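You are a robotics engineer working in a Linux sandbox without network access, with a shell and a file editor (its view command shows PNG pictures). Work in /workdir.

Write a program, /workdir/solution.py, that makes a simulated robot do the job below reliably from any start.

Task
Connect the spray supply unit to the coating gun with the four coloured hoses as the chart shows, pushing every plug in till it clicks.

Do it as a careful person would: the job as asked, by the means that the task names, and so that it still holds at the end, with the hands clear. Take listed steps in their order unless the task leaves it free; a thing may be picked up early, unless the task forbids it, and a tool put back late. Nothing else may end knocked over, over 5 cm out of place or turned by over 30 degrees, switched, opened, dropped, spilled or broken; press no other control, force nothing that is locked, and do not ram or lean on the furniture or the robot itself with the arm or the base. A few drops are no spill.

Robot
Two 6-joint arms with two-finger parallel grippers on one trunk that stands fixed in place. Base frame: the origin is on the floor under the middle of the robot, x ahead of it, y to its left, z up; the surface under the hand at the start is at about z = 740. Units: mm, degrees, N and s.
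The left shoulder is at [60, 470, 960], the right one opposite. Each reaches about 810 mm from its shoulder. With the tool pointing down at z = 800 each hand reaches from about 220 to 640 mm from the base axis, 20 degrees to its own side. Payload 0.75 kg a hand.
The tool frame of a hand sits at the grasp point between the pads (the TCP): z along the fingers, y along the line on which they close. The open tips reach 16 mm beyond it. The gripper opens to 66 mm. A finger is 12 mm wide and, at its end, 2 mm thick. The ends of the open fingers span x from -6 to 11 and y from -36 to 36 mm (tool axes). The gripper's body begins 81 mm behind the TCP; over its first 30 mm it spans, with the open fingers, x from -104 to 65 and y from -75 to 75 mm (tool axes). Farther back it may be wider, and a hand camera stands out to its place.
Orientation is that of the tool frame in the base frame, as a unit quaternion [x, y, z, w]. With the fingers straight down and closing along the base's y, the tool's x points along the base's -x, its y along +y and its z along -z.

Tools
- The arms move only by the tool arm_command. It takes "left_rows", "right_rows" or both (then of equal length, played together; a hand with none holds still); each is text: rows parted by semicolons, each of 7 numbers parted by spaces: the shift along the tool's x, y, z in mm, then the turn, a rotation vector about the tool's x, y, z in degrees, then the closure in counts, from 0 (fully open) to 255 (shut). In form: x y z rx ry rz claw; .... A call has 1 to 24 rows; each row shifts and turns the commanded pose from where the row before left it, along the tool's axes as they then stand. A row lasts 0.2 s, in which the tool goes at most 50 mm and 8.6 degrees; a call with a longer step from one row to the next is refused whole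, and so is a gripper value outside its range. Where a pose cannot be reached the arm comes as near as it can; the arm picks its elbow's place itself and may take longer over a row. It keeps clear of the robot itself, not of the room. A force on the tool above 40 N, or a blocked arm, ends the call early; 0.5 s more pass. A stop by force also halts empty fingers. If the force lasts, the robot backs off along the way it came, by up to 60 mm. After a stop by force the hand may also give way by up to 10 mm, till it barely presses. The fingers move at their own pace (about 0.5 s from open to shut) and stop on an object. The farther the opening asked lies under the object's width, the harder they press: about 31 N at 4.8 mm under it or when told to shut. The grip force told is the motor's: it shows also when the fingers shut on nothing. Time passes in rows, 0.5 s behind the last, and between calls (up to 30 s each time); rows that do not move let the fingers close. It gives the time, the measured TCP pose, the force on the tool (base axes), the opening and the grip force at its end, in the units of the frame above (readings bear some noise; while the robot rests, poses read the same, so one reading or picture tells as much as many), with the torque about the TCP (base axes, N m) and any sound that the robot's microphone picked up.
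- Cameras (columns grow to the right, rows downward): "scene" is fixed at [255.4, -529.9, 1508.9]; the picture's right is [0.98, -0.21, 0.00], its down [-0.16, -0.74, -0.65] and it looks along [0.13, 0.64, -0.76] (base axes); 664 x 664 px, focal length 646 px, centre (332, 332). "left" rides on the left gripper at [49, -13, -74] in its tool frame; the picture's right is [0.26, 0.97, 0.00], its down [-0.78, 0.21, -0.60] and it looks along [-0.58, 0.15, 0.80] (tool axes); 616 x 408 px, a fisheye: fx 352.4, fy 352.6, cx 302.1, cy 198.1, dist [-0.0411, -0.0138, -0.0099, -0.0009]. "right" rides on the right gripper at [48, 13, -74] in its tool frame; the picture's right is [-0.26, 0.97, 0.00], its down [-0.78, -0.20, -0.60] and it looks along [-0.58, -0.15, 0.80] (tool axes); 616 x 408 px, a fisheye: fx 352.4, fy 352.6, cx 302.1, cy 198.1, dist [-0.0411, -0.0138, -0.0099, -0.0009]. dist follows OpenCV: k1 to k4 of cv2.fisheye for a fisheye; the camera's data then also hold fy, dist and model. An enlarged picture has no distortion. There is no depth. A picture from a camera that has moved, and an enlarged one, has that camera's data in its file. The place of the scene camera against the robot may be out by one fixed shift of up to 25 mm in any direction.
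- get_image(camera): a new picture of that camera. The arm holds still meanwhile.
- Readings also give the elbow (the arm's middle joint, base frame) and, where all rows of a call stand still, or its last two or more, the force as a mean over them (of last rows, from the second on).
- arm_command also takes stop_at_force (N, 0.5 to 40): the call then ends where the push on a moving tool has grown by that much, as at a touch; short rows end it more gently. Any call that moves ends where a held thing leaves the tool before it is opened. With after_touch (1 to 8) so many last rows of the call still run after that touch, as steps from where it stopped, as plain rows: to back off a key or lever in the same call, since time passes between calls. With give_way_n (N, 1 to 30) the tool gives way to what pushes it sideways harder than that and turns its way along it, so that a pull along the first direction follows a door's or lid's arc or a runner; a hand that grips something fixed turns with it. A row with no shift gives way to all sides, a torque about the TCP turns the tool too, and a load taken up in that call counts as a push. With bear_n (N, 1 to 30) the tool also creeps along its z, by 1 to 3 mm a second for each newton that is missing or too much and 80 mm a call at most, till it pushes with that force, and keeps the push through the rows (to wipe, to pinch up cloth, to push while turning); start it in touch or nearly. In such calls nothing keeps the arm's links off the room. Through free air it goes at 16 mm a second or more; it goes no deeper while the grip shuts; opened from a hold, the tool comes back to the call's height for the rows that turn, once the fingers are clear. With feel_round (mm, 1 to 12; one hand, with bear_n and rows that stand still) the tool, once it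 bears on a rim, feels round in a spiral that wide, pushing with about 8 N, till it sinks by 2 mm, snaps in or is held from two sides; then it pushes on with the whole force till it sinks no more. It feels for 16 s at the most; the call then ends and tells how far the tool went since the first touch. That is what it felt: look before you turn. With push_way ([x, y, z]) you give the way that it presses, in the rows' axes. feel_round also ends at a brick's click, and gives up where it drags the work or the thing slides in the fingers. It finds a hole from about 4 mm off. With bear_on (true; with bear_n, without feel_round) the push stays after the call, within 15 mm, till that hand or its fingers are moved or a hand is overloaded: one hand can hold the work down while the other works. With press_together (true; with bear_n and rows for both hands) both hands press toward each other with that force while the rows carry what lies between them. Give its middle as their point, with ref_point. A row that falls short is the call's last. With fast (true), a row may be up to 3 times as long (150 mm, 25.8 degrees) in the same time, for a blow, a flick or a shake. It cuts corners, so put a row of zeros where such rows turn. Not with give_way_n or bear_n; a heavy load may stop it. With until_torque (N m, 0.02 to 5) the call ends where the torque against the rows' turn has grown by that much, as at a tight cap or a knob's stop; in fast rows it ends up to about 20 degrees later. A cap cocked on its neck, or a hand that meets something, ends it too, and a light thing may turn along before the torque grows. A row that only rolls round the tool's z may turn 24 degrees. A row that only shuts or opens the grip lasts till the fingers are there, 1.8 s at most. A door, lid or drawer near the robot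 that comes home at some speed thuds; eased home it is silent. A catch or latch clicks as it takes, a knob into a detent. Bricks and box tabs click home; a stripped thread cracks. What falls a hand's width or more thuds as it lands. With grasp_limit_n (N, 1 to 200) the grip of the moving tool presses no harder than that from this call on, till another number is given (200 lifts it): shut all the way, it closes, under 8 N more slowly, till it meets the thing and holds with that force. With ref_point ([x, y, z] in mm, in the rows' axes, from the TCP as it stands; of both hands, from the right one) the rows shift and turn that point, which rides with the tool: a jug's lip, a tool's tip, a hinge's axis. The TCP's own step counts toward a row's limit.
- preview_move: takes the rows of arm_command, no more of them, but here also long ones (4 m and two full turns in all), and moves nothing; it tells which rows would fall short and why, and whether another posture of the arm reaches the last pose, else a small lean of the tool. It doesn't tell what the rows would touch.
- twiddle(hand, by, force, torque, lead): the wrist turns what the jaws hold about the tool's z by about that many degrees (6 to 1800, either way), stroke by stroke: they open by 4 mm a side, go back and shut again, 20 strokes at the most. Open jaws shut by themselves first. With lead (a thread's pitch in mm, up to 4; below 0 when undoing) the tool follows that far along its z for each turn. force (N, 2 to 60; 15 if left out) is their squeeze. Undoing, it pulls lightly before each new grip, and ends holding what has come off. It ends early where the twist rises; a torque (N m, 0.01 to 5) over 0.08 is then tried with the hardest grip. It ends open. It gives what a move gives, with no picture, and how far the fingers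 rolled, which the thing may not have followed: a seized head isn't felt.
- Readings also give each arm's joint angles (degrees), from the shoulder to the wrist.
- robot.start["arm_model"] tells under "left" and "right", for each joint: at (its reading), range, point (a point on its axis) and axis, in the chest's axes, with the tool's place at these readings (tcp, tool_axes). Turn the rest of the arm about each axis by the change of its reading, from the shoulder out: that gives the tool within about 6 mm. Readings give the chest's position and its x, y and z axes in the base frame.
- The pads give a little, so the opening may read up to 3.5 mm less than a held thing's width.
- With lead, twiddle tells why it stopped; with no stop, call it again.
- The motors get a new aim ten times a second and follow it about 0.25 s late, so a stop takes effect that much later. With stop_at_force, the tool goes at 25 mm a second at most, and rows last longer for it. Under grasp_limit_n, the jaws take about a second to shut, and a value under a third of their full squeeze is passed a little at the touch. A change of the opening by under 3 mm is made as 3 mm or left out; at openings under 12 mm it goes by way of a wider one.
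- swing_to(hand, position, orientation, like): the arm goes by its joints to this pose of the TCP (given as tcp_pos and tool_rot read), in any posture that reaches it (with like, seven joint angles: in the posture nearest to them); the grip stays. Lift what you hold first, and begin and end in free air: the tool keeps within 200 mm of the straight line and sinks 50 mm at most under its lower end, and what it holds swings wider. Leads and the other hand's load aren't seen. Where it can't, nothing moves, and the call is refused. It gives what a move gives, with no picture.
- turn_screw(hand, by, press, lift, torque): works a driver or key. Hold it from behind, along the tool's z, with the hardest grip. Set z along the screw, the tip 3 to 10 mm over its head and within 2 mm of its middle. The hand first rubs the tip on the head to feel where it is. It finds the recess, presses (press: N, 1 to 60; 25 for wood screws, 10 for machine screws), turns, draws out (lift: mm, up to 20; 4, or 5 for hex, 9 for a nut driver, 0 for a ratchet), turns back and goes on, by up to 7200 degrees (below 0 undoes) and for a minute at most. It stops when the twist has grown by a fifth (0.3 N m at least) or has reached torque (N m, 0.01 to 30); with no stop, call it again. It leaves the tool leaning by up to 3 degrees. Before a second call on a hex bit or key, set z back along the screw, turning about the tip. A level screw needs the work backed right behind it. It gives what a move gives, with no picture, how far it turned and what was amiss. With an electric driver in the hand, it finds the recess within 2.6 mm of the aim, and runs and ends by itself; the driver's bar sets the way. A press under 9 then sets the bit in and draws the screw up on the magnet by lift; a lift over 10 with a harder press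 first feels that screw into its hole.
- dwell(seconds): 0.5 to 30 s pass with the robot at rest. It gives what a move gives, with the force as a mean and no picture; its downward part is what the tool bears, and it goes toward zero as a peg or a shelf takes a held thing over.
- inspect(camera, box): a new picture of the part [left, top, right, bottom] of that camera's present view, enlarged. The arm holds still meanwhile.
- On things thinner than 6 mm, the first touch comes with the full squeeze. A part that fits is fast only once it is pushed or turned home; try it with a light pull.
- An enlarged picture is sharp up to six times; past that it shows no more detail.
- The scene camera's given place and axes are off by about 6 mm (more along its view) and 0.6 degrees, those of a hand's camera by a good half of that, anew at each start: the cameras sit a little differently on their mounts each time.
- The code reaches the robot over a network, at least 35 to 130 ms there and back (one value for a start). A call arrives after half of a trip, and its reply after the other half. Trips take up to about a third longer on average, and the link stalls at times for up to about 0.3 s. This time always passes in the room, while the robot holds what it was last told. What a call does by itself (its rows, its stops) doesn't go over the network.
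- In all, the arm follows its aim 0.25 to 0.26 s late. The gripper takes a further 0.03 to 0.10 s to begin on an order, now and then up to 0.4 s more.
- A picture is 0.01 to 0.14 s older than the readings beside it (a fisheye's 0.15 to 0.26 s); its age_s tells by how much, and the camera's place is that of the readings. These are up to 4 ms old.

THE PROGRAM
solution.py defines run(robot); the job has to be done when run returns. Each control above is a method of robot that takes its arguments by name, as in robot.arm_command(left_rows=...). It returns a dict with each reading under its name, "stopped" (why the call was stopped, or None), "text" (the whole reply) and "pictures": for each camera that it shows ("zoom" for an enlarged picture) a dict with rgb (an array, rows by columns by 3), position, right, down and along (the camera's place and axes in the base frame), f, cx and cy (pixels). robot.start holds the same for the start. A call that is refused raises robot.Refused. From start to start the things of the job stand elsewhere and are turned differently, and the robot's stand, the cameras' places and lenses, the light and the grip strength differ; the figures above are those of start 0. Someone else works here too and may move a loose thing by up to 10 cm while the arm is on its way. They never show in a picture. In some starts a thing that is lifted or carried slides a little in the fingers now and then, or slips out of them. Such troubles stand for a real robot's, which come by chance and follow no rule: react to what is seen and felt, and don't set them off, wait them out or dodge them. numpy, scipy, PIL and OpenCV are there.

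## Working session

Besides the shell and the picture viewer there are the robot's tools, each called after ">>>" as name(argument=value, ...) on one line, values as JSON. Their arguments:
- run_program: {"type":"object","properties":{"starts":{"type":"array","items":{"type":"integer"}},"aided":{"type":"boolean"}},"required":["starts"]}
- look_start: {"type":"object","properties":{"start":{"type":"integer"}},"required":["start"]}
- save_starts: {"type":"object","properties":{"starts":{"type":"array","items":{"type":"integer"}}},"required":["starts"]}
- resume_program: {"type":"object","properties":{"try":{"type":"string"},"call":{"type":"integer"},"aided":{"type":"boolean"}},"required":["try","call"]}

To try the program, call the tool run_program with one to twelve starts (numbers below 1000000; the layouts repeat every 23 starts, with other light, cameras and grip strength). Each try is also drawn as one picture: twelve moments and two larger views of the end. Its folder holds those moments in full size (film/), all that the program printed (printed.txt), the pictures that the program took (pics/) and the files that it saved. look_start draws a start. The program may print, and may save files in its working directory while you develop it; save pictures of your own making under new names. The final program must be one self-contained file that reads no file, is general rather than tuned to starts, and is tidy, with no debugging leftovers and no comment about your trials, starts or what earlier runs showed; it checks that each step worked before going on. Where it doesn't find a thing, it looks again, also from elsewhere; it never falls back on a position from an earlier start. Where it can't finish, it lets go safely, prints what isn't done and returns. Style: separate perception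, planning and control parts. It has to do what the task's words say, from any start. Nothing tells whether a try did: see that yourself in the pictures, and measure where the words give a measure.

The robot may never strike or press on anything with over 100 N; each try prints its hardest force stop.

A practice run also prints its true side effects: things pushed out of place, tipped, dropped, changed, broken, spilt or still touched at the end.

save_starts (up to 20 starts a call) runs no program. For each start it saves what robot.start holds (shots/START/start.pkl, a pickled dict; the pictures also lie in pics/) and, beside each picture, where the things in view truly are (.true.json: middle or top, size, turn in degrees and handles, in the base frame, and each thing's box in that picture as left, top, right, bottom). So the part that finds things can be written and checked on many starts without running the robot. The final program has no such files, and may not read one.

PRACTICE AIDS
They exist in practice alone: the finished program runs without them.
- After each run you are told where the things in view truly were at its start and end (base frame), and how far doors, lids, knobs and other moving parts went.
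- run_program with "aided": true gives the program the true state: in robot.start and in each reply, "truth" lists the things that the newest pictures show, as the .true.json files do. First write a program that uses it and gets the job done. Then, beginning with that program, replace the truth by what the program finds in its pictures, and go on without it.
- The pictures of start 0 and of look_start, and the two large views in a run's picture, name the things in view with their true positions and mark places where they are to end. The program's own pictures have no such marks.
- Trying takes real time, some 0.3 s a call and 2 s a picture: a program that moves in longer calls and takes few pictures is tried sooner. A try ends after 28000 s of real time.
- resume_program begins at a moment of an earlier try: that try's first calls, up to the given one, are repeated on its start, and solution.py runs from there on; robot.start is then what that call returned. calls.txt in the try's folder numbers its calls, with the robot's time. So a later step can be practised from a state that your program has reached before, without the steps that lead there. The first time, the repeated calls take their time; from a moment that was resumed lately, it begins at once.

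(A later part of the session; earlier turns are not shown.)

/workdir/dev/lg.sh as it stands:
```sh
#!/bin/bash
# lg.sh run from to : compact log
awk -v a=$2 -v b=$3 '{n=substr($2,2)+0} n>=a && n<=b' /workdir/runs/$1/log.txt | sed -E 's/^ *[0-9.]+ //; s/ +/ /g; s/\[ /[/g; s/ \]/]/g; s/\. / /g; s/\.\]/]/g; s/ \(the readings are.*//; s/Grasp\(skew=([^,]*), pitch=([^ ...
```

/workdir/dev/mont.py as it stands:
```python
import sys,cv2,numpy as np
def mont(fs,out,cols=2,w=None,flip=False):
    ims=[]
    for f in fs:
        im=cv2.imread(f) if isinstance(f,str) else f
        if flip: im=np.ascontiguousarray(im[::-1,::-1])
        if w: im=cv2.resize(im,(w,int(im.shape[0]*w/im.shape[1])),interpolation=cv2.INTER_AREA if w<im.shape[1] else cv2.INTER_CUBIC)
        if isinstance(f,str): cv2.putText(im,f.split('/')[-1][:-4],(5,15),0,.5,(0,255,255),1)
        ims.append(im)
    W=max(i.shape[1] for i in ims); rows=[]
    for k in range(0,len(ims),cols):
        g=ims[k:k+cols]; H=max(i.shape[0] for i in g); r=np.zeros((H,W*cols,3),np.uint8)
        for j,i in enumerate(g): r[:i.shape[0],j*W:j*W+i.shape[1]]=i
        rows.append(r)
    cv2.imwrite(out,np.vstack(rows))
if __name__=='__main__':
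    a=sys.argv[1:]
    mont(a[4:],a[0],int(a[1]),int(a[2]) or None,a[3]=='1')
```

>>> run_program(starts=[1031,1035,1036,1037,1038,1039,1040,1041,1042,1043,1044,1045])

```text
start 1031: the program ran to its end; ended at 463 s after 300 calls; force stops 8, the hardest at 40 N; side effects: none; picture: runs/042_start1031/film.png
truly, at the start (base frame, mm): blue spray hose middle [382.0, 134.0, 748.0]; blue hose plug middle [336.0, 383.0, 748.0], turned 23.0 degrees; blue hose plug middle [371.0, -120.0, 748.0], turned 177.0 degrees; yellow spray hose middle [246.0, 128.0, 744.0]; yellow hose plug middle [236.0, 385.0, 747.0], turned 2.0 degrees; yellow hose plug middle [256.0, -128.0, 747.0], turned -178.0 degrees; red spray hose middle [417.0, -20.0, 745.0]; red hose plug middle [435.0, 229.0, 748.0], turned -19.0 degrees; red hose plug middle [452.0, -272.0, 748.0], turned -170.0 degrees; white spray hose middle [344.0, 105.0, 744.0]; white hose plug middle [398.0, 356.0, 747.0], turned -12.0 degrees; white hose plug middle [297.0, -147.0, 747.0], turned 169.0 degrees
truly, at the end (base frame, mm): blue spray hose middle [345.0, 99.0, 777.0]; blue hose plug middle [443.0, 264.0, 791.0], turned -92.0 degrees; blue hose plug middle [444.0, -72.0, 790.0], turned -91.0 degrees; yellow spray hose middle [338.0, 85.0, 775.0]; yellow hose plug middle [444.0, 218.0, 790.0], turned -91.0 degrees; yellow hose plug middle [443.0, 18.0, 790.0], turned -86.0 degrees; red spray hose middle [333.0, 15.0, 768.0]; red hose plug middle [444.0, 172.0, 790.0], turned -173.0 degrees; red hose plug middle [444.0, -119.0, 790.0], turned -89.0 degrees; white spray hose middle [316.0, 63.0, 766.0]; white hose plug middle [444.0, 126.0, 790.0], turned -91.0 degrees; white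 hose plug middle [444.0, -27.0, 790.0], turned -90.0 degrees; basket top plate middle [352.0, -500.0, 752.0], turned -90.0 degrees; brass basket nut middle [462.0, -530.0, 746.0], turned 90.0 degrees; brass basket nut middle [462.0, -475.0, 746.0], turned 90.0 degrees; brass basket nut middle [462.0, -420.0, 746.0], turned 90.0 degrees
real 998 s from 23:01:11, sim 463 s, 300 calls {'arm_command': array([170. , 593.8]), 'get_image': array([ 41. , 122.3]), 'inspect': array([ 54. , 135.1]), 'preview_move': array([17. , 19.2]), 'swing_to': array([18. , 24.1])}

start 1035: the program ran to its end; ended at 548 s after 351 calls; force stops 10, the hardest at 40 N; side effects: none; picture: runs/042_start1035/film.png
truly, at the start (base frame, mm): blue spray hose middle [459.0, 17.0, 744.0]; blue hose plug middle [479.0, 273.0, 747.0], turned -5.0 degrees; blue hose plug middle [439.0, -240.0, 747.0], turned 176.0 degrees; yellow spray hose middle [299.0, 88.0, 744.0]; yellow hose plug middle [302.0, 345.0, 747.0], turned -1.0 degrees; yellow hose plug middle [296.0, -169.0, 747.0], turned 179.0 degrees; red spray hose middle [431.0, 92.0, 744.0]; red hose plug middle [444.0, 348.0, 747.0], turned 2.0 degrees; red hose plug middle [408.0, -164.0, 747.0], turned 177.0 degrees; white spray hose middle [401.0, 160.0, 746.0]; white hose plug middle [369.0, 415.0, 748.0], turned -178.0 degrees; white hose plug middle [468.0, -86.0, 748.0], turned 19.0 degrees; brass basket nut middle [512.0, -370.0, 746.0], turned 90.0 degrees
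truly, at the end (base frame, mm): blue spray hose middle [391.0, 141.0, 764.0]; blue hose plug middle [494.0, 314.0, 790.0], turned -90.0 degrees; blue hose plug middle [493.0, -23.0, 790.0], turned -91.0 degrees; yellow spray hose middle [375.0, 148.0, 767.0]; yellow hose plug middle [494.0, 268.0, 790.0], turned -89.0 degrees; yellow hose plug middle [494.0, 69.0, 790.0], turned -90.0 degrees; red spray hose middle [385.0, 96.0, 766.0]; red hose plug middle [494.0, 222.0, 790.0], turned -90.0 degrees; red hose plug middle [494.0, -69.0, 790.0], turned -90.0 degrees; white spray hose middle [365.0, 91.0, 771.0]; white hose plug middle [494.0, 176.0, 790.0], turned 90.0 degrees; white hose plug middle [494.0, 23.0, 790.0], turned 92.0 degrees; basket top plate middle [402.0, -450.0, 752.0], turned -90.0 degrees; basket frame middle [492.0, -620.0, 788.0], turned -90.0 degrees; brass basket nut middle [512.0, -480.0, 746.0], turned 90.0 degrees; brass basket nut middle [512.0, -425.0, 746.0], turned 90.0 degrees
white hose to socket 2 of the gun unit: the fingers are 0 mm apart, so they do not hold the plug
white hose to socket 2 of the gun unit: the plug lies badly in the fingers
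real 1069 s from 23:01:08, sim 548 s, 351 calls {'arm_command': array([202., 616.]), 'get_image': array([ 49. , 143.2]), 'inspect': array([ 59. , 151.2]), 'preview_move': array([20. , 22.8]), 'swing_to': array([21. , 25.4])}

start 1036: the program ran to its end; ended at 494 s after 324 calls; force stops 8, the hardest at 40 N; side effects: none; picture: runs/042_start1036/film.png
truly, at the start (base frame, mm): blue spray hose middle [452.0, -99.0, 744.0]; blue hose plug middle [433.0, 157.0, 747.0], turned 4.0 degrees; blue hose plug middle [471.0, -355.0, 747.0], turned -175.0 degrees; yellow spray hose middle [298.0, 50.0, 744.0]; yellow hose plug middle [294.0, 307.0, 747.0], turned 1.0 degrees; yellow hose plug middle [301.0, -206.0, 747.0], turned -179.0 degrees; red spray hose middle [469.0, 6.0, 744.0]; red hose plug middle [458.0, 262.0, 747.0], turned 2.0 degrees; red hose plug middle [481.0, -251.0, 747.0], turned -177.0 degrees; white spray hose middle [353.0, -9.0, 744.0]; white hose plug middle [343.0, 248.0, 747.0], turned 2.0 degrees; white hose plug middle [363.0, -265.0, 747.0], turned -178.0 degrees; hose chart middle [722.0, 65.0, 885.0], turned -86.0 degrees
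truly, at the end (base frame, mm): blue spray hose middle [390.0, 48.0, 765.0]; blue hose plug middle [493.0, 213.0, 790.0], turned -87.0 degrees; blue hose plug middle [494.0, -123.0, 790.0], turned -91.0 degrees; yellow spray hose middle [372.0, 47.0, 766.0]; yellow hose plug middle [494.0, 168.0, 790.0], turned -89.0 degrees; yellow hose plug middle [494.0, -31.0, 790.0], turned -89.0 degrees; red spray hose middle [384.0, -5.0, 766.0]; red hose plug middle [494.0, 122.0, 790.0], turned -90.0 degrees; white spray hose middle [365.0, -4.0, 767.0]; white hose plug middle [493.0, 76.0, 789.0], turned -91.0 degrees; white hose plug middle [494.0, -77.0, 789.0], turned -88.0 degrees; basket top plate middle [402.0, -550.0, 752.0], turned -90.0 degrees; brass basket nut middle [512.0, -525.0, 746.0], turned 90.0 degrees; brass basket nut middle [512.0, -470.0, 746.0], turned 90.0 degrees; brass basket nut middle [512.0, -580.0, 746.0], turned 90.0 degrees; basket hanger rod middle [587.0, -550.0, 790.0], turned 90.0 degrees
real 1004 s from 23:00:19, sim 494 s, 324 calls {'arm_command': array([187. , 577.4]), 'get_image': array([ 43. , 126.4]), 'inspect': array([ 56. , 149.2]), 'preview_move': array([18. , 21.5]), 'swing_to': array([20. , 25.9])}

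start 1037: the program ran to its end; ended at 525 s after 345 calls; force stops 12, the hardest at 40 N; side effects: none; picture: runs/042_start1037/film.png
truly, at the start (base frame, mm): blue spray hose middle [400.0, 44.0, 746.0]; blue hose plug middle [403.0, 301.0, 747.0], turned 0.0 degrees; blue hose plug middle [413.0, -213.0, 747.0], turned -172.0 degrees; yellow spray hose middle [253.0, 8.0, 744.0]; yellow hose plug middle [261.0, 265.0, 747.0], turned -2.0 degrees; yellow hose plug middle [246.0, -248.0, 747.0], turned 178.0 degrees; red spray hose middle [426.0, -63.0, 744.0]; red hose plug middle [375.0, 188.0, 747.0], turned 9.0 degrees; red hose plug middle [482.0, -314.0, 747.0], turned -164.0 degrees; white spray hose middle [288.0, 138.0, 744.0]; white hose plug middle [295.0, 395.0, 747.0], turned -1.0 degrees; white hose plug middle [282.0, -119.0, 747.0], turned 179.0 degrees; hose chart middle [679.0, 51.0, 885.0], turned -90.0 degrees
truly, at the end (base frame, mm): blue spray hose middle [340.0, 96.0, 769.0]; blue hose plug middle [443.0, 263.0, 790.0], turned 92.0 degrees; blue hose plug middle [444.0, -72.0, 790.0], turned 88.0 degrees; yellow spray hose middle [325.0, 88.0, 768.0]; yellow hose plug middle [443.0, 218.0, 789.0], turned -89.0 degrees; yellow hose plug middle [443.0, 18.0, 790.0], turned -88.0 degrees; red spray hose middle [330.0, 37.0, 767.0]; red hose plug middle [444.0, 172.0, 790.0], turned -90.0 degrees; red hose plug middle [444.0, -118.0, 790.0], turned -91.0 degrees; white spray hose middle [315.0, 58.0, 766.0]; white hose plug middle [443.0, 126.0, 789.0], turned -90.0 degrees; white hose plug middle [443.0, -27.0, 789.0], turned -90.0 degrees; basket top plate middle [352.0, -500.0, 752.0], turned -90.0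 degrees; brass basket nut middle [462.0, -530.0, 746.0], turned 90.0 degrees; brass basket nut middle [462.0, -475.0, 746.0], turned 90.0 degrees; brass basket nut middle [462.0, -420.0, 746.0], turned 90.0 degrees
real 1085 s from 23:01:10, sim 525 s, 345 calls {'arm_command': array([207. , 663.1]), 'get_image': array([ 42. , 130.3]), 'inspect': array([ 57. , 139.1]), 'preview_move': array([17. , 17.4]), 'swing_to': array([22. , 27.4])}

start 1038: the program ran to its end; ended at 437 s after 274 calls; force stops 6, the hardest at 40 N; side effects: none; picture: runs/042_start1038/film.png
truly, at the start (base frame, mm): blue spray hose middle [353.0, 1.0, 747.0]; blue hose plug middle [385.0, 255.0, 748.0], turned -7.0 degrees; blue hose plug middle [344.0, -256.0, 748.0], turned -177.0 degrees; yellow spray hose middle [351.0, 8.0, 746.0]; yellow hose plug middle [292.0, 257.0, 747.0], turned 10.0 degrees; yellow hose plug middle [425.0, -238.0, 748.0], turned -163.0 degrees; red spray hose middle [459.0, 102.0, 744.0]; red hose plug middle [407.0, 353.0, 747.0], turned 12.0 degrees; red hose plug middle [512.0, -149.0, 747.0], turned -168.0 degrees; white spray hose middle [358.0, 72.0, 746.0]; white hose plug middle [334.0, 328.0, 747.0], turned 6.0 degrees; white hose plug middle [361.0, -183.0, 748.0], turned 175.0 degrees
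truly, at the end (base frame, mm): blue spray hose middle [390.0, 144.0, 772.0]; blue hose plug middle [493.0, 313.0, 790.0], turned -87.0 degrees; blue hose plug middle [494.0, -23.0, 790.0], turned -92.0 degrees; yellow spray hose middle [374.0, 141.0, 765.0]; yellow hose plug middle [493.0, 267.0, 790.0], turned -88.0 degrees; yellow hose plug middle [494.0, 69.0, 789.0], turned -88.0 degrees; red spray hose middle [383.0, 95.0, 766.0]; red hose plug middle [494.0, 222.0, 790.0], turned -90.0 degrees; red hose plug middle [494.0, -69.0, 789.0], turned -90.0 degrees; white spray hose middle [365.0, 102.0, 766.0]; white hose plug middle [494.0, 176.0, 790.0], turned -91.0 degrees; white hose plug middle [493.0, 23.0, 789.0], turned -88.0 degrees; basket top plate middle [402.0, -450.0, 752.0], turned -90.0 degrees; basket frame middle [492.0, -620.0, 788.0], turned -90.0 degrees; brass basket nut middle [512.0, -480.0, 746.0], turned 90.0 degrees; brass basket nut middle [512.0, -425.0, 746.0], turned 90.0 degrees
real 1002 s from 22:59:41, sim 437 s, 274 calls {'arm_command': array([154. , 599.9]), 'get_image': array([ 37. , 113.1]), 'inspect': array([ 52. , 151.8]), 'preview_move': array([15. , 19.5]), 'swing_to': array([16. , 26.2])}

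start 1039: the program ran to its end; ended at 645 s after 436 calls; force stops 9, the hardest at 40 N; side effects: none; picture: runs/042_start1039/film.png
truly, at the start (base frame, mm): blue spray hose middle [484.0, 142.0, 748.0]; blue hose plug middle [447.0, 396.0, 748.0], turned -164.0 degrees; blue hose plug middle [493.0, -114.0, 747.0], turned -2.0 degrees; yellow spray hose middle [301.0, 146.0, 744.0]; yellow hose plug middle [306.0, 402.0, 747.0], turned -1.0 degrees; yellow hose plug middle [296.0, -111.0, 747.0], turned 179.0 degrees; red spray hose middle [402.0, 58.0, 744.0]; red hose plug middle [413.0, 315.0, 747.0], turned -2.0 degrees; red hose plug middle [391.0, -198.0, 747.0], turned 178.0 degrees; white spray hose middle [450.0, 237.0, 744.0]; white hose plug middle [482.0, 492.0, 747.0], turned -7.0 degrees; white hose plug middle [432.0, -19.0, 747.0], turned -179.0 degrees; brass basket nut middle [512.0, -320.0, 746.0], turned 90.0 degrees
truly, at the end (base frame, mm): blue spray hose middle [393.0, 191.0, 765.0]; blue hose plug middle [494.0, 364.0, 790.0], turned 90.0 degrees; blue hose plug middle [494.0, 27.0, 790.0], turned 89.0 degrees; yellow spray hose middle [368.0, 217.0, 766.0]; yellow hose plug middle [493.0, 317.0, 790.0], turned -88.0 degrees; yellow hose plug middle [494.0, 118.0, 790.0], turned -88.0 degrees; red spray hose middle [380.0, 131.0, 772.0]; red hose plug middle [494.0, 272.0, 790.0], turned -90.0 degrees; red hose plug middle [494.0, -19.0, 789.0], turned -89.0 degrees; white spray hose middle [365.0, 159.0, 768.0]; white hose plug middle [494.0, 226.0, 790.0], turned -91.0 degrees; white hose plug middle [494.0, 73.0, 790.0], turned -90.0 degrees; basket top plate middle [402.0, -400.0, 752.0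], turned -90.0 degrees; basket frame middle [492.0, -570.0, 788.0], turned -90.0 degrees; glass basket tube middle [422.0, -723.0, 787.0], turned -90.0 degrees; brass basket nut middle [512.0, -430.0, 746.0], turned 90.0 degrees
white hose to socket 2 of the gun unit: the left arm did not get to its place
blue hose to socket 3 of the gun unit: the left arm did not get to its place
blue hose to socket 3 of the gun unit: the right arm did not get to its place
red hose to socket 4 of the gun unit: the plug is no longer home
real 1296 s from 23:01:11, sim 645 s, 436 calls {'arm_command': array([249. , 753.8]), 'get_image': array([ 53. , 146.8]), 'inspect': array([ 87. , 192.3]), 'preview_move': array([23. , 23.6]), 'swing_to': array([24. , 30.7])}

start 1040: the program ran to its end; ended at 511 s after 323 calls; force stops 7, the hardest at 40 N; side effects: none; picture: runs/042_start1040/film.png
truly, at the start (base frame, mm): blue spray hose middle [334.0, 65.0, 744.0]; blue hose plug middle [355.0, 321.0, 747.0], turned -1.0 degrees; blue hose plug middle [289.0, -187.0, 747.0], turned 167.0 degrees; yellow spray hose middle [240.0, 134.0, 744.0]; yellow hose plug middle [244.0, 391.0, 747.0], turned -1.0 degrees; yellow hose plug middle [236.0, -123.0, 747.0], turned 179.0 degrees; red spray hose middle [410.0, 226.0, 747.0]; red hose plug middle [446.0, 480.0, 748.0], turned 1.0 degrees; red hose plug middle [338.0, -21.0, 748.0], turned 168.0 degrees; white spray hose middle [412.0, 143.0, 744.0]; white hose plug middle [399.0, 399.0, 747.0], turned 3.0 degrees; white hose plug middle [426.0, -113.0, 747.0], turned -177.0 degrees; hose chart middle [694.0, 102.0, 885.0], turned -99.0 degrees; brass basket nut middle [462.0, -320.0, 746.0], turned 90.0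 degrees
truly, at the end (base frame, mm): blue spray hose middle [340.0, 187.0, 764.0]; blue hose plug middle [443.0, 363.0, 790.0], turned -87.0 degrees; blue hose plug middle [443.0, 28.0, 790.0], turned -93.0 degrees; yellow spray hose middle [317.0, 210.0, 764.0]; yellow hose plug middle [443.0, 318.0, 790.0], turned -88.0 degrees; yellow hose plug middle [444.0, 119.0, 790.0], turned -90.0 degrees; red spray hose middle [358.0, 164.0, 768.0]; red hose plug middle [443.0, 273.0, 790.0], turned -92.0 degrees; red hose plug middle [444.0, -18.0, 790.0], turned 87.0 degrees; white spray hose middle [314.0, 154.0, 768.0]; white hose plug middle [442.0, 73.0, 790.0], turned -89.0 degrees; basket top plate middle [352.0, -400.0, 752.0], turned -90.0 degrees; basket frame middle [442.0, -570.0, 788.0], turned -90.0 degrees; glass basket tube middle [372.0, -723.0, 787.0], turned -90.0 degrees; brass basket nut middle [462.0, -430.0, 746.0], turned 90.0 degrees; brass basket nut middle [462.0, -375.0, 746.0], turned 90.0 degrees
real 1071 s from 22:59:40, sim 511 s, 323 calls {'arm_command': array([188. , 649.7]), 'get_image': array([ 44. , 132.8]), 'inspect': array([ 55. , 144.3]), 'preview_move': array([17. , 19.3]), 'swing_to': array([19. , 23.1])}

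start 1041: the program ran to its end; ended at 441 s after 294 calls; force stops 4, the hardest at 40 N; side effects: none; picture: runs/042_start1041/film.png
truly, at the start (base frame, mm): blue spray hose middle [412.0, 41.0, 744.0]; blue hose plug middle [393.0, 297.0, 747.0], turned 4.0 degrees; blue hose plug middle [431.0, -215.0, 747.0], turned -176.0 degrees; yellow spray hose middle [228.0, 93.0, 744.0]; yellow hose plug middle [227.0, 350.0, 747.0], turned 0.0 degrees; yellow hose plug middle [229.0, -164.0, 747.0], turned -180.0 degrees; red spray hose middle [379.0, 172.0, 744.0]; red hose plug middle [373.0, 429.0, 747.0], turned 1.0 degrees; red hose plug middle [384.0, -85.0, 747.0], turned -179.0 degrees; white spray hose middle [270.0, 158.0, 744.0]; white hose plug middle [265.0, 415.0, 747.0], turned 1.0 degrees; white hose plug middle [275.0, -99.0, 747.0], turned -179.0 degrees; brass basket nut middle [462.0, -370.0, 746.0], turned 90.0 degrees
truly, at the end (base frame, mm): blue spray hose middle [340.0, 143.0, 764.0]; blue hose plug middle [444.0, 314.0, 790.0], turned -89.0 degrees; blue hose plug middle [444.0, -23.0, 790.0], turned -90.0 degrees; yellow spray hose middle [327.0, 155.0, 769.0]; yellow hose plug middle [444.0, 268.0, 790.0], turned -91.0 degrees; yellow hose plug middle [443.0, 68.0, 790.0], turned -87.0 degrees; red spray hose middle [337.0, 100.0, 766.0]; red hose plug middle [443.0, -68.0, 790.0], turned -95.0 degrees; white spray hose middle [316.0, 108.0, 766.0]; white hose plug middle [444.0, 23.0, 790.0], turned -90.0 degrees; basket top plate middle [352.0, -450.0, 752.0], turned -90.0 degrees; basket frame middle [442.0, -620.0, 788.0], turned -90.0 degrees; brass basket nut middle [462.0, -480.0, 746.0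], turned 90.0 degrees; brass basket nut middle [462.0, -425.0, 746.0], turned 90.0 degrees; basket hanger rod middle [537.0, -450.0, 790.0], turned 90.0 degrees; brass basket nut middle [462.0, -370.0, 746.0], turned 90.0 degrees
real 945 s from 23:00:18, sim 440 s, 294 calls {'arm_command': array([163. , 525.7]), 'get_image': array([ 41. , 130.5]), 'inspect': array([ 54. , 147.6]), 'preview_move': array([18. , 20.7]), 'swing_to': array([18. , 20.3])}

start 1042: the program ran to its end; ended at 494 s after 323 calls; force stops 8, the hardest at 40 N; side effects: none; picture: runs/042_start1042/film.png
truly, at the start (base frame, mm): blue spray hose middle [396.0, -4.0, 744.0]; blue hose plug middle [336.0, 245.0, 747.0], turned 13.0 degrees; blue hose plug middle [454.0, -254.0, 747.0], turned -168.0 degrees; yellow spray hose middle [246.0, 45.0, 744.0]; yellow hose plug middle [234.0, 301.0, 747.0], turned 3.0 degrees; yellow hose plug middle [258.0, -212.0, 747.0], turned -177.0 degrees; red spray hose middle [437.0, 102.0, 745.0]; red hose plug middle [430.0, 359.0, 747.0], turned 6.0 degrees; red hose plug middle [418.0, -153.0, 748.0], turned 171.0 degrees; white spray hose middle [304.0, 45.0, 744.0]; white hose plug middle [291.0, 301.0, 747.0], turned 3.0 degrees; white hose plug middle [316.0, -212.0, 747.0], turned -177.0 degrees
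truly, at the end (base frame, mm): blue spray hose middle [339.0, 97.0, 767.0]; blue hose plug middle [444.0, 264.0, 790.0], turned -89.0 degrees; blue hose plug middle [444.0, -73.0, 789.0], turned -91.0 degrees; yellow spray hose middle [322.0, 93.0, 766.0]; yellow hose plug middle [444.0, 218.0, 790.0], turned -89.0 degrees; yellow hose plug middle [443.0, 19.0, 789.0], turned -88.0 degrees; red spray hose middle [335.0, 43.0, 763.0]; red hose plug middle [444.0, 172.0, 789.0], turned -89.0 degrees; red hose plug middle [444.0, -118.0, 790.0], turned -93.0 degrees; white spray hose middle [315.0, 55.0, 766.0]; white hose plug middle [444.0, 126.0, 790.0], turned -91.0 degrees; white hose plug middle [444.0, -27.0, 790.0], turned -89.0 degrees; basket top plate middle [352.0, -500.0, 752.0], turned -90.0 degrees; brass basket nut middle [462.0, -475.0, 746.0], turned 90.0 degrees; brass basket nut middle [462.0, -530.0, 746.0], turned 90.0 degrees; brass basket nut middle [462.0, -420.0, 746.0], turned 90.0 degrees
real 1017 s from 23:00:24, sim 494 s, 323 calls {'arm_command': array([190. , 605.3]), 'get_image': array([ 42. , 123.5]), 'inspect': array([ 55. , 140.2]), 'preview_move': array([17., 17.]), 'swing_to': array([19. , 21.3])}

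start 1043: the program ran to its end; ended at 599 s after 392 calls; force stops 11, the hardest at 40 N; side effects: none; picture: runs/042_start1043/film.png
truly, at the start (base frame, mm): blue spray hose middle [320.0, -45.0, 744.0]; blue hose plug middle [313.0, 211.0, 747.0], turned 4.0 degrees; blue hose plug middle [321.0, -302.0, 747.0], turned -179.0 degrees; yellow spray hose middle [294.0, 122.0, 744.0]; yellow hose plug middle [297.0, 379.0, 747.0], turned 0.0 degrees; yellow hose plug middle [297.0, -135.0, 747.0], turned -178.0 degrees; red spray hose middle [489.0, 28.0, 744.0]; red hose plug middle [474.0, 285.0, 747.0], turned 3.0 degrees; red hose plug middle [503.0, -228.0, 747.0], turned -177.0 degrees; white spray hose middle [357.0, 40.0, 744.0]; white hose plug middle [329.0, 292.0, 747.0], turned 1.0 degrees; white hose plug middle [446.0, -197.0, 747.0], turned -148.0 degrees
truly, at the end (base frame, mm): blue spray hose middle [388.0, 91.0, 776.0]; blue hose plug middle [493.0, 263.0, 791.0], turned 31.0 degrees; blue hose plug middle [494.0, -73.0, 790.0], turned 82.0 degrees; yellow spray hose middle [367.0, 121.0, 766.0]; yellow hose plug middle [494.0, 218.0, 790.0], turned -90.0 degrees; yellow hose plug middle [494.0, 19.0, 790.0], turned -89.0 degrees; red spray hose middle [379.0, 35.0, 771.0]; red hose plug middle [494.0, 172.0, 790.0], turned -90.0 degrees; red hose plug middle [494.0, -119.0, 790.0], turned -90.0 degrees; white spray hose middle [364.0, 62.0, 772.0]; white hose plug middle [493.0, 126.0, 790.0], turned -90.0 degrees; white hose plug middle [494.0, -27.0, 790.0], turned -89.0 degrees; basket top plate middle [402.0, -500.0, 752.0], turned -90.0 degrees; brass basket nut middle [512.0, -475.0, 746.0],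 turned 90.0 degrees; brass basket nut middle [512.0, -530.0, 746.0], turned 90.0 degrees; brass basket nut middle [512.0, -420.0, 746.0], turned 90.0 degrees
yellow hose to socket 2 of the supply unit: the plug lies badly in the fingers
real 1227 s from 22:59:37, sim 599 s, 392 calls {'arm_command': array([232. , 760.9]), 'get_image': array([ 46. , 130.3]), 'inspect': array([ 65. , 162.9]), 'preview_move': array([23. , 25.5]), 'swing_to': array([26., 36.])}

start 1044: the program ran to its end; ended at 512 s after 337 calls; force stops 6, the hardest at 40 N; side effects: none; picture: runs/042_start1044/film.png
truly, at the start (base frame, mm): blue spray hose middle [410.0, 154.0, 744.0]; blue hose plug middle [402.0, 409.0, 747.0], turned -1.0 degrees; blue hose plug middle [442.0, -101.0, 747.0], turned -172.0 degrees; yellow spray hose middle [242.0, 0.0, 744.0]; yellow hose plug middle [236.0, 256.0, 747.0], turned 1.0 degrees; yellow hose plug middle [248.0, -257.0, 747.0], turned -179.0 degrees; red spray hose middle [384.0, 81.0, 744.0]; red hose plug middle [386.0, 338.0, 747.0], turned 0.0 degrees; red hose plug middle [366.0, -174.0, 747.0], turned 172.0 degrees; white spray hose middle [292.0, 96.0, 744.0]; white hose plug middle [308.0, 352.0, 747.0], turned -3.0 degrees; white hose plug middle [277.0, -161.0, 747.0], turned 176.0 degrees; hose chart middle [687.0, 84.0, 885.0], turned -99.0 degrees; brass basket nut middle [462.0, -420.0, 746.0], turned 90.0 degrees
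truly, at the end (base frame, mm): blue spray hose middle [342.0, 101.0, 765.0]; blue hose plug middle [444.0, 264.0, 790.0], turned -90.0 degrees; blue hose plug middle [444.0, -73.0, 790.0], turned -91.0 degrees; yellow spray hose middle [319.0, 96.0, 767.0]; yellow hose plug middle [443.0, 218.0, 790.0], turned -88.0 degrees; yellow hose plug middle [444.0, 19.0, 790.0], turned -89.0 degrees; red spray hose middle [337.0, 47.0, 765.0]; red hose plug middle [443.0, 172.0, 790.0], turned -90.0 degrees; red hose plug middle [444.0, -119.0, 790.0], turned -90.0 degrees; white spray hose middle [314.0, 49.0, 769.0]; white hose plug middle [444.0, 126.0, 790.0], turned -90.0 degrees; white hose plug middle [444.0, -27.0, 790.0], turned -90.0 degrees; basket top plate middle [352.0, -500.0, 752.0], turned -90.0 degrees; brass basket nut middle [462.0, -475.0, 746.0], turned 90.0 degrees; brass basket nut middle [462.0, -530.0, 746.0], turned 90.0 degrees; brass basket nut middle [462.0, -420.0, 746.0], turned 90.0 degrees
blue hose to socket 3 of the gun unit: the right arm was stopped: stopped in row 1 (right hand): the held thing left the tool; the commanded pose is now the measured one
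blue hose to socket 3 of the gun unit: the plug lies badly in the fingers
real 1073 s from 22:59:40, sim 512 s, 337 calls {'arm_command': array([194. , 642.3]), 'get_image': array([ 42. , 117.3]), 'inspect': array([ 59. , 153.5]), 'preview_move': array([21. , 23.6]), 'swing_to': array([21., 26.])}

start 1045: the program ran to its end; ended at 491 s after 332 calls; force stops 4, the hardest at 40 N; side effects: none; picture: runs/042_start1045/film.png
truly, at the start (base frame, mm): blue spray hose middle [413.0, 298.0, 745.0]; blue hose plug middle [355.0, 548.0, 747.0], turned 10.0 degrees; blue hose plug middle [484.0, 51.0, 747.0], turned -162.0 degrees; yellow spray hose middle [304.0, 84.0, 744.0]; yellow hose plug middle [288.0, 340.0, 747.0], turned 4.0 degrees; yellow hose plug middle [321.0, -172.0, 747.0], turned -175.0 degrees; red spray hose middle [404.0, 154.0, 744.0]; red hose plug middle [470.0, 402.0, 747.0], turned -15.0 degrees; red hose plug middle [377.0, -100.0, 747.0], turned -175.0 degrees; white spray hose middle [319.0, 267.0, 744.0]; white hose plug middle [289.0, 522.0, 747.0], turned 7.0 degrees; white hose plug middle [341.0, 11.0, 747.0], turned -178.0 degrees
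truly, at the end (base frame, mm): blue spray hose middle [389.0, 249.0, 768.0]; blue hose plug middle [494.0, 414.0, 790.0], turned -90.0 degrees; blue hose plug middle [494.0, 77.0, 790.0], turned -91.0 degrees; yellow spray hose middle [373.0, 237.0, 770.0]; yellow hose plug middle [493.0, 367.0, 789.0], turned 94.0 degrees; yellow hose plug middle [494.0, 169.0, 790.0], turned 90.0 degrees; red spray hose middle [384.0, 189.0, 764.0]; red hose plug middle [493.0, 322.0, 790.0], turned -90.0 degrees; red hose plug middle [494.0, 31.0, 789.0], turned -91.0 degrees; white spray hose middle [365.0, 208.0, 767.0]; white hose plug middle [494.0, 276.0, 790.0], turned -90.0 degrees; white hose plug middle [494.0, 123.0, 790.0], turned -90.0 degrees; glass basket tube middle [422.0, -673.0, 787.0], turned -90.0 degrees; basket top plate middle [402.0, -350.0, 752.0], turned -90.0 degrees; basket frame middle [492.0, -520.0, 788.0], turned -90.0 degrees; glass basket tube middle [482.0, -673.0, 787.0], turned -90.0 degrees
real 1042 s from 23:00:24, sim 491 s, 332 calls {'arm_command': array([191. , 606.5]), 'get_image': array([ 43. , 133.8]), 'inspect': array([ 57. , 148.6]), 'preview_move': array([20. , 19.7]), 'swing_to': array([21. , 26.2])}
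```

```bash
cd /workdir; for s in 1036 1039 1040 1041; do echo "== $s"; grep -h "stand_out" runs/042_start$s/log.txt | awk '{printf "%s %s %s; ", $2,$4,$5}'; echo; done; grep -n -E "CONNECT|PRINT|snap|pop|thud" runs/042_start1039/log.txt | cut -c1-130 | grep -v " push "; echo; grep -A22 "CONNECT white hose to socket 2 of the gun" runs/042_start1040/log.txt | tail -3 | cut -c1-100;  grep -E "CONNECT| push " runs/042_start1040/log.txt | cut -c1-150
```

```text
== 1036
#313 blue 2.1; #314 yellow 1.9; #315 red 2.0; #316 white 2.6; #320 blue 1.7; #321 yellow 1.7; #322 red 1.6; #323 white 2.1; 
== 1039
#360 blue 1.9; #361 yellow 2.0; #362 red 1.7; #363 white 1.4; #366 blue -1.6; #367 yellow -1.8; #368 red inf; #369 white -1.4; #372 blue -0.8; #373 yellow -0.6; #374 red nan; #375 white -0.5; #378 blue -3.5; #379 yellow nan; #380 red inf; #381 white -3.8; #384 blue -1.1; #385 yellow -1.1; #386 red inf; #387 white -1.2; #426 blue 1.7; #427 yellow 2.1; #428 red 1.8; #429 white 1.8; #432 blue -1.4; #433 yellow -1.4; #434 red -1.2; #435 white -0.9; 
== 1040
#313 blue 2.2; #314 yellow 2.2; #315 red 1.8; #316 white 1.8; #319 blue 0.7; #320 yellow 0.8; #321 red 0.7; #322 white 2.0; 
== 1041
#284 blue 1.7; #285 yellow 2.0; #286 red 2.4; #287 white 2.0; #290 blue 5.7; #291 yellow 5.8; #292 red 6.6; #293 white 5.2; 
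89: 79.3 #43 CONNECT yellow hose to socket 2 of the supply unit 1 PRESHIFT
107:108.5 #62 CONNECT yellow hose to socket 1 of the gun unit 1 
131:140.9 #84     ['heard: snap'] stopped in row 3 (left hand): the force on the tool passed its limit at 40 N (the readings are f
135:144.6 #87 CONNECT yellow hose to socket 2 of the supply unit 2 
161:176.2 #110     ['heard: snap'] stopped in row 4 (left hand): the force on the tool passed its limit at 40 N (the readings are 
177:197.0 #121 CONNECT red hose to socket 4 of the gun unit 1 
204:233.1 #144     ['heard: snap'] stopped in row 3 (right hand): the force on the tool passed its limit at 40 N (the readings are
209:236.6 #147 CONNECT red hose to socket 3 of the supply unit 1 
236:269.1 #171     ['heard: snap'] None
248:286.9 #180 CONNECT white hose to socket 2 of the gun unit 1 
276:311.8 #198 PRINT white hose to socket 2 of the gun unit: the left arm did not get to its place
277:311.8 #198 CONNECT white hose to socket 2 of the gun unit 2 
314:350.7 #228     ['heard: snap'] None
319:354.2 #231 CONNECT blue hose to socket 1 of the supply unit 1 
346:389.3 #255     ['heard: snap'] stopped in row 3 (left hand): the force on the tool passed its limit at 40 N (the readings are 
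350:393.2 #258 CONNECT white hose to socket 4 of the supply unit 1 
376:424.3 #282     ['heard: snap'] stopped in row 3 (left hand): the force on the tool passed its limit at 40 N (the readings are 
384:440.0 #290 CONNECT blue hose to socket 3 of the gun unit 1 
404:470.1 #308 PRINT blue hose to socket 3 of the gun unit: the left arm did not get to its place
405:470.1 #308 CONNECT blue hose to socket 3 of the gun unit 2 
417:494.0 #319     ['heard: pop'] None
424:500.4 #325 PRINT blue hose to socket 3 of the gun unit: the right arm did not get to its place
425:500.4 #325 CONNECT blue hose to socket 3 of the gun unit 3 
458:543.8 #354     ['heard: snap'] None
547:575.7 #387 PRINT red hose to socket 4 of the gun unit: the plug is no longer home
548:575.7 #387 CONNECT red hose to socket 4 of the gun unit 2 
583:621.6 #420     ['heard: snap'] stopped in row 3 (left hand): the force on the tool passed its limit at 40 N (the readings are 

434.3 #271   fit_plug v271 white [ 412.4 -110.7  794.6] head -54.1 tilt -0.1 moved [ 1.2 -0.8 -2.7] 
438.4 #272   r move [400.   78.3 801.2] [ 2.3 25.  19.9] err [ 0.2 -5.6 -0. ] [-0.6 -0.3 -0.4] F [-1
438.4 #273   fit_plug v273 white [404.8  76.9 790.7] head -0.4 tilt 2.5 moved [-0.1 -0.   0.1] inhan
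 80.2 #45 CONNECT yellow hose to socket 2 of the supply unit 1 PRESHIFT
113.3 #66 CONNECT yellow hose to socket 1 of the gun unit 1 
149.2 #90   l push 17 off [-1.1  0.   0.6] [ 0.1 -0.2 -0.1] dq [-0.  1. -1. -4. -1.  2.] F [ 1.6 -4.6 -1.3] ['snap'] 
152.6 #93 CONNECT yellow hose to socket 2 of the supply unit 2 
183.0 #115   l push 17 off [-0.1 -0.6  1.1] [0.1 0.4 0.5] dq [ -0.   3.  -9.  15.   9. -11.] F [-0.2 -0.2  2.4] ['snap'] stopped in row 4 (left hand):
205.8 #128 CONNECT blue hose to socket 3 of the gun unit 1 
239.2 #148   r push 6 off [-10.5   1.4  -5. ] [-0.6  0.6  0.3] dq [ 5.  5. -1.  2.  4. -0.] F [ 5.7 14.3 -2.4] [] 
241.0 #149   r push -2 off [-35.8  -3.2 -16.9] [-2.   1.2  0.5] dq [ 3.  7.  8. -5.  1.  3.] F [-4.1 -5.  -4.9] [] 
248.7 #156   r push 17 off [-1.5 -0.1 -0.8] [-0.3  0.2 -0.5] dq [ 0.  4. -6. -2.  6.  5.] F [10.7 12.6 -0.9] ['snap'] stopped in row 3 (right hand): t
252.4 #159 CONNECT blue hose to socket 1 of the supply unit 1 
287.2 #184   l push 17 off [-0.2 -0.2  1.8] [0.2 0.1 0.5] dq [ 1.  1. -6.  1.  8.  3.] F [ 5.7 -3.3  0.3] ['snap'] 
305.0 #193 CONNECT red hose to socket 3 of the supply unit 1 
335.5 #215   l push 17 off [-0.5 -0.2  0.6] [-0.   0.3  0.7] dq [-1.  3. -6.  4.  6.  2.] F [-0.4  0.   1.2] ['snap'] stopped in row 4 (left hand): th
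339.2 #218 CONNECT red hose to socket 4 of the gun unit 1 
387.3 #244   l push 17 off [-1.2 -0.3  0.3] [0.2 0.2 0.3] dq [-0.  3. -7.  4.  6. -2.] F [-0.7  2.3  0.9] ['snap'] stopped in row 3 (left hand): the f
407.3 #253 CONNECT white hose to socket 2 of the gun unit 1 
447.4 #279   r push 6 off [-8.2 -0.2 -0.9] [-0.4  0.6 -0.1] dq [ 2.  1. -1.  3.  7.  1.] F [-2.8 -4.2  0.6] [] stopped in row 4 (right hand): the forc
448.6 #280   r push 17 off [-2.5 -0.5 -0.2] [ 0.1  0.9 -0.6] dq [-1.  2. -4.  9.  6. -0.] F [10.4 13.5 -1.2] ['snap'] stopped in row 3 (right hand): t
449.8 #281   r push 12 off [-2.3 -0.6 -0.1] [-0.1  0.7 -0.3] dq [ 1. -1.  1.  6.  5.  0.] F [-3.5 -5.4 -0.6] ['snap'] stopped in row 3 (right hand): t
453.7 #284 CONNECT white hose to socket 4 of the supply unit 1 
488.1 #307   l push 17 off [-0.9  0.1  0.4] [ 0.3 -0.1  0.2] dq [ 0.  2. -3. -5.  3.  5.] F [ 3.7 -6.   1.6] ['snap'] 
```

```bash
cd /workdir; W=190 dev/lg.sh 042_start1039 186 198; echo ...; W=190 dev/lg.sh 042_start1039 290 335; R=runs/042_start1039; ls $R/v{18,19,29,30,31,32,33}*.jpg | tr '\n' ' '
```

```text
#186 l move [424.9 3.9 792] [-85 22 10] err [3.2 -0.7 5.3] [-0.5 -0.2 0.3] F [-13.6 15.2 4.5] open 28.0
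#187 fit_plug v187 white [435.2 -15.7 748.7] head -86.5 tilt -3.4 moved [0.9 0.3 0.2] inhand [-0.4 -3.6 52.3] pitch 25.5 sup 0.36 match 0.76 
#187 fit_plug v187 white [435.2 -15.7 748.7] head -86.5 tilt -3.4 moved [0.9 0.3 0.2] inhand [-0.4 -3.6 52.3] pitch 25.5 sup 0.36 match 0.76 
#187 fit_plug v187 white [432.3 -7.4 754.5] head -82.9 tilt -26.3 moved [-0.1 3.1 0.5] inhand [5.2 -4.7 43.4] pitch 48.6 sup 0.27 match 0.75 
#187 fit_plug v187 white [432.5 -11.5 753.9] head -86.7 tilt -6.5 moved [1.1 -4 -3.1] inhand [1.6 -4.9 45.5] pitch 28.5 sup 0.44 match 0.69 
#187 fit_plug v187 white [430.3 -1.1 761.3] head -84.0 tilt -11.6 moved [2.4 -3.6 -5.7] inhand [8.5 -4.8 34.5] pitch 34.0 sup 0.41 match 0.76 
#188 l move [428.3 -2.5 775.6] [-85 22 10] err [3.8 -1.3 4] [-0.2 -1.1 0.1] F [-12.9 17.2 4.9] open 27.9
#189 l move [428.3 -2.5 775.6] [-85 22 10] err [1.5 0.3 1.8] [-0 -0.5 -0.2] F [7.1 -6.5 5.2] open 27.4
#190 l move [428.3 -2.5 775.6] [-85 22 10] err [1 0.4 1.8] [-0.1 -0 0.1] F [-10.7 14.2 6.3] open 27.4
#191 l move [428.3 -2.5 775.6] [-85 22 10] err [1.7 0.4 0.9] [-0.1 -0.3 -0.1] F [-7.6 13.1 7.7] open 27.6
#192 l move [431.6 -8.7 760] [-85 22 10] err [3.2 -2.7 10.4] [-0.8 -0.8 0.2] F [-11.8 18.6 16.4] open 27.6
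#193 l move [431.6 -8.7 760] [-85 22 10] err [3 -2.8 10.3] [-0.8 -0.7 0] F [2.7 -1.8 12] open 27.4
#194 l move [431.6 -8.7 760] [-85 22 10] err [3 -2.7 10.1] [-0.9 -0.8 0.1] F [3.4 -1.4 12.8] open 27.4
#195 l move [431.6 -8.7 760] [-85 22 10] err [2.8 -2.7 10.2] [-0.9 -0.6 0.3] F [-7.6 11.9 13.9] open 27.4
#196 l grip 28 27.4
#197 l move [420.2 14.7 833.5] [-84.5 23 10.5] err [-6.5 3.2 -23.4] [2 1.6 -0.4] F [13.8 -15.9 -7.6] open 27.9
#198 PRINT white hose to socket 2 of the gun unit: the left arm did not get to its place
#198 CONNECT white hose to socket 2 of the gun unit 2 
...
#290 found v290 blue [499.5 -49 748.5] head -61 match 0.85 
#290 CONNECT blue hose to socket 3 of the gun unit 1 
#291 plan right G(0,0,38,-31,15) cost 34.6 False 0
#292 r move [430 -33.9 832] [0 2 0] err [-2.9 -1.5 -6] [-0 0.2 -0.3] F [4.2 6 5.3] open 65.9
#293 found v293 blue [500.6 -50.6 748.5] head -62 match 0.91 
#294 fit_plug v294 blue [496.6 -48.9 753.6] head -61.7 tilt 3.3 moved [-4 1.7 5.1] inhand [-67.4 -12.5 74.2] pitch -2.3 sup 0.90 match 0.88 
#294 plan left G(20,38,10,-7,22) cost 37.1 True 89
#295 r move [270 -500 990] [0 -0 0] err [3.4 -2.9 2.4] [-0.1 0.1 0.1] F [4.1 0.9 -7.1] open 65.9
#296 l move [420.8 -26.6 816.5] [-30 14 0] err [-5.1 -0.5 -5.8] [0.7 0 -0.1] F [-15.7 22.9 3.3] open 65.9
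#297 found v297 blue [505.2 -51.6 748.5] head -61 match 0.91 
#298 fit_plug v298 blue [496.7 -47.5 756] head -61.9 tilt 3.8 moved [-8.5 4.2 7.5] inhand [-65.2 22 72.4] pitch 7.5 sup 0.85 match 0.81 
#299 plan left G(20,38,10,-3,22) cost 42.6 True 113
#299 spot (array([422 , -67.5, 748.5]), np.float64(-61.89858168850001))
#300 l move [471.7 -32.7 794.6] [-41.9 38 10] err [-7.6 -6.3 -1.1] [-0.6 0.3 -0.8] F [-13.7 18.7 5.8] open 21.8
#301 fit_plug v301 blue [497.5 -46.9 754.8] head -61.5 tilt 3.6 moved [0.7 0.6 -1.2] inhand [1.4 10.2 50.3] pitch 29.7 sup 0.78 match 0.68 
#302 l move [482.2 -37.8 779.4] [-41.5 38 10] err [-7.3 -10.2 5.2] [-1.2 0 -1.3] F [-17.4 17.7 8] open 21.4
#303 l move [482.2 -37.8 779.4] [-41.5 38 10] err [-6.5 -8.8 4.6] [-0.8 -0.3 -0.7] F [-9.2 3 9.7] open 21.0
#304 l move [482.2 -37.8 779.4] [-41.5 38 10] err [-6.7 -7.8 3.6] [-0.3 -0.3 -0.9] F [-1.3 -10.1 6.7] open 20.9
#305 l move [482.2 -37.8 779.4] [-41.5 38 10] err [-7.2 -7.3 2.8] [-0.3 -0.2 -1] F [-2.8 -14.7 7.8] open 20.9
#306 l grip 22 20.9
#307 l move [436.6 -22.6 836] [-42.4 38.3 9.9] err [7.1 12.3 -20.2] [2 1 1.3] F [12.5 -17.1 -9.1] open 21.8
#308 PRINT blue hose to socket 3 of the gun unit: the left arm did not get to its place
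#308 CONNECT blue hose to socket 3 of the gun unit 2 
#308 plan right G(0,-15,30,-31,15) cost 32.3 False 0
#309 l move [270 500 990] [0 -0 0] err [-4.5 3.3 2] [0.6 -0.3 1.8] F [0.6 -2.2 -9.2] open 21.8
#310 r move [428 -31.8 838.3] [0 2 0] err [-4.7 3.4 -2] [-0.2 0.4 -0] F [-9.1 -13.3 1.7] open 65.9
#311 found v311 blue [500.4 -49.9 748.5] head -62 match 0.91 
#312 fit_plug v312 blue [496.6 -48.3 753.8] head -61.5 tilt 3.1 moved [-3.8 1.6 5.3] inhand [-70.5 -19.9 84.8] pitch -2.1 sup 0.92 match 0.87 
#313 plan right G(180,-15,-20,-31,15) cost 29.0 False 73
#314 r move [273.7 -12.5 948.3] [0 -6 0] err [2.9 2.8 -6.1] [-0.1 -0.2 0.2] F [8.8 18 -1.9] open 65.9
#315 spot (array([362 , -48.3, 748.5]), np.float64(-61.500016937915056))
#315 SLIDE [21.5 -39.5 -0]
#317 r move [461.5 -14.4 794.1] [118.5 -15 -20] err [-4 4.1 2.8] [-0.1 0.1 -0.1] F [-17.3 -22.4 5.6] open 15.0
#318 fit_plug v318 blue [496.8 -49.8 752.4] head -62.1 tilt 3.9 moved [0.3 -1.5 -1.5] inhand [38.7 -0.2 59.3] pitch 11.1 sup 0.82 match 0.78 
#319 ['heard: pop'] None
#319 r move [469.6 -16.9 776.3] [117.9 -15 -20] err [-7.7 5.7 -1.1] [0.4 0.4 0.6] F [-18.1 -18.7 4.8] open 14.8
#320 r move [469.6 -16.9 776.3] [117.9 -15 -20] err [-4.9 1.8 -1.7] [-0 0.5 0.2] F [-17.3 -14.6 3.9] open 14.6
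#321 r move [469.6 -16.9 776.3] [117.9 -15 -20] err [-4.3 3.8 -2.6] [0.4 0.4 0.6] F [-15 -9.8 3.1] open 14.3
#322 r move [469.6 -16.9 776.3] [117.9 -15 -20] err [-4.2 1.5 -2.7] [-0.1 0.5 0.2] F [-8.7 0.5 -3.5] open 14.4
#323 r grip 15 14.3
#324 r move [437.3 -10.3 837.5] [118.1 -14.9 -19.5] err [6.9 -4.1 0.9] [-0.3 -0.6 -0.2] F [15.5 25 -4.5] open 15.5
#325 PRINT blue hose to socket 3 of the gun unit: the right arm did not get to its place
#325 CONNECT blue hose to socket 3 of the gun unit 3 
#325 plan left G(20,38,10,-7,22) cost 39.1 True 0
#327 r move [270 -500 990] [0 -0 0] err [0.3 -5.9 7.6] [-1.1 -2.1 -1.1] F [11.1 -0.1 2.4] open 15.5
#328 l move [421 -27.4 815.3] [-30 14 0] err [5.2 10.3 -13.1] [1.4 0.7 0.6] F [-16.8 22.6 3.6] open 65.9
#329 found v329 blue [501.2 -45.9 748.5] head -62 match 0.90 
#330 fit_plug v330 blue [492.9 -41.7 756] head -61.1 tilt 3.7 moved [-8.3 4.2 7.5] inhand [-58.2 10.5 60.5] pitch 6.7 sup 0.85 match 0.88 
#331 plan left G(20,30,10,-3,28) cost 44.1 True 145
#331 spot (array([407 , -41.7, 748.5]), np.float64(-61.14185135822421))
#332 l move [471.6 -31.5 797.5] [-41.1 30 10] err [7 4.9 -0.9] [0.2 -0 0.7] F [-15.7 20.2 5.5] open 27.9
#333 fit_plug v333 blue [493.5 -41.3 755.3] head -60.8 tilt 3.4 moved [0.7 0.3 -0.7] inhand [1.8 -9.1 45] pitch 21.4 sup 0.84 match 0.84 
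#334 l move [480.8 -35.1 781.5] [-40.8 30 10] err [-2 -3.6 -0.2] [-0 -0.1 -0.5] F [-16.6 25.2 4.6] open 27.9
#335 l move [480.8 -35.1 781.5] [-40.8 30 10] err [1.9 2 -2.3] [0.3 0 -0.1] F [10.9 -16.4 -2.4] open 27.9
runs/042_start1039/v180.jpg runs/042_start1039/v183.jpg runs/042_start1039/v184.jpg runs/042_start1039/v187.jpg runs/042_start1039/v290.jpg runs/042_start1039/v293.jpg runs/042_start1039/v294.jpg runs/042_start1039/v297.jpg runs/042_start1039/v298.jpg runs/042_start1039/v301.jpg runs/042_start1039/v311.jpg runs/042_start1039/v312.jpg runs/042_start1039/v315.jpg runs/042_start1039/v318.jpg runs/042_start1039/v329.jpg runs/042_start1039/v330.jpg runs/042_start1039/v333.jpg ls: cannot access 'runs/042_start1039/v19*.jpg': No such file or directory
```

```bash
cd /workdir; R=runs/042_start1039; python dev/mont.py tmp/m.jpg 4 450 0 $R/v180.jpg $R/v183.jpg $R/v187.jpg $R/v290.jpg $R/v293.jpg $R/v301.jpg $R/v318.jpg $R/v329.jpg; ls $R/v04[0-3].jpg $R/v03[5-9].jpg; W=190 dev/lg.sh 042_start1039 335 348 | grep -v fit_;  grep -l "did not get to" runs/03[4-9]*/printed.txt runs/04*/printed.txt; grep -l "pop" runs/03[4-9]*/log.txt runs/04*/log.txt
```

```text
runs/042_start1039/v037.jpg
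runs/042_start1039/v039.jpg
runs/042_start1039/v041.jpg
runs/042_start1039/v043.jpg
#335 l move [480.8 -35.1 781.5] [-40.8 30 10] err [1.9 2 -2.3] [0.3 0 -0.1] F [10.9 -16.4 -2.4] open 27.9
#336 l move [480.8 -35.1 781.5] [-40.8 30 10] err [-0.8 0.7 -3.2] [0.3 0.3 0] F [12.5 -15.9 -2.8] open 27.9
#337 l move [480.8 -35.1 781.5] [-40.8 30 10] err [-1.2 1.3 -4.4] [0.4 0.4 -0.1] F [13.3 -18.8 -3.9] open 27.9
#338 l move [489 -38.7 766.9] [-40.8 30 10] err [-0.8 -2.4 0.6] [-0.2 0.2 -0] F [-21.6 27.3 6.9] open 27.6
#339 l move [489 -38.7 766.9] [-40.8 30 10] err [-0.4 -0.4 -1.9] [-0 -0.1 0.2] F [14.4 -25.6 -2.9] open 28.0
#340 l grip 19.0 18.1
#341 l move [489.4 -38.9 766.1] [-40.8 30 10] err [-0.8 0.3 -1.2] [0 0 0.1] F [0.6 -4.4 -0.3] open 18.1
#342 l grip 0 13.9
#343 l move [461 -28.4 811.9] [-41 30.1 9.9] err [-1.3 3.1 -8.3] [0.9 0.5 0.1] F [16.1 -24 -7.7] open 13.9
#346 l move [444.1 27.9 800.3] [1.1 22.7 -15] err [0.6 0.6 3.7] [-0.3 -0 0.1] F [-12.1 14.6 5.1] open 13.9
#348 l move [457.8 34 803.8] [1.1 22.6 -15.1] err [-0.2 -0.6 1.1] [-0.3 -0 -0.1] F [-13.6 15.9 2.8] open 13.9
runs/034_start108/printed.txt
runs/038_start1014/printed.txt
runs/042_start1039/printed.txt
runs/034_start108/log.txt
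runs/034_start112/log.txt
runs/042_start1039/log.txt
```

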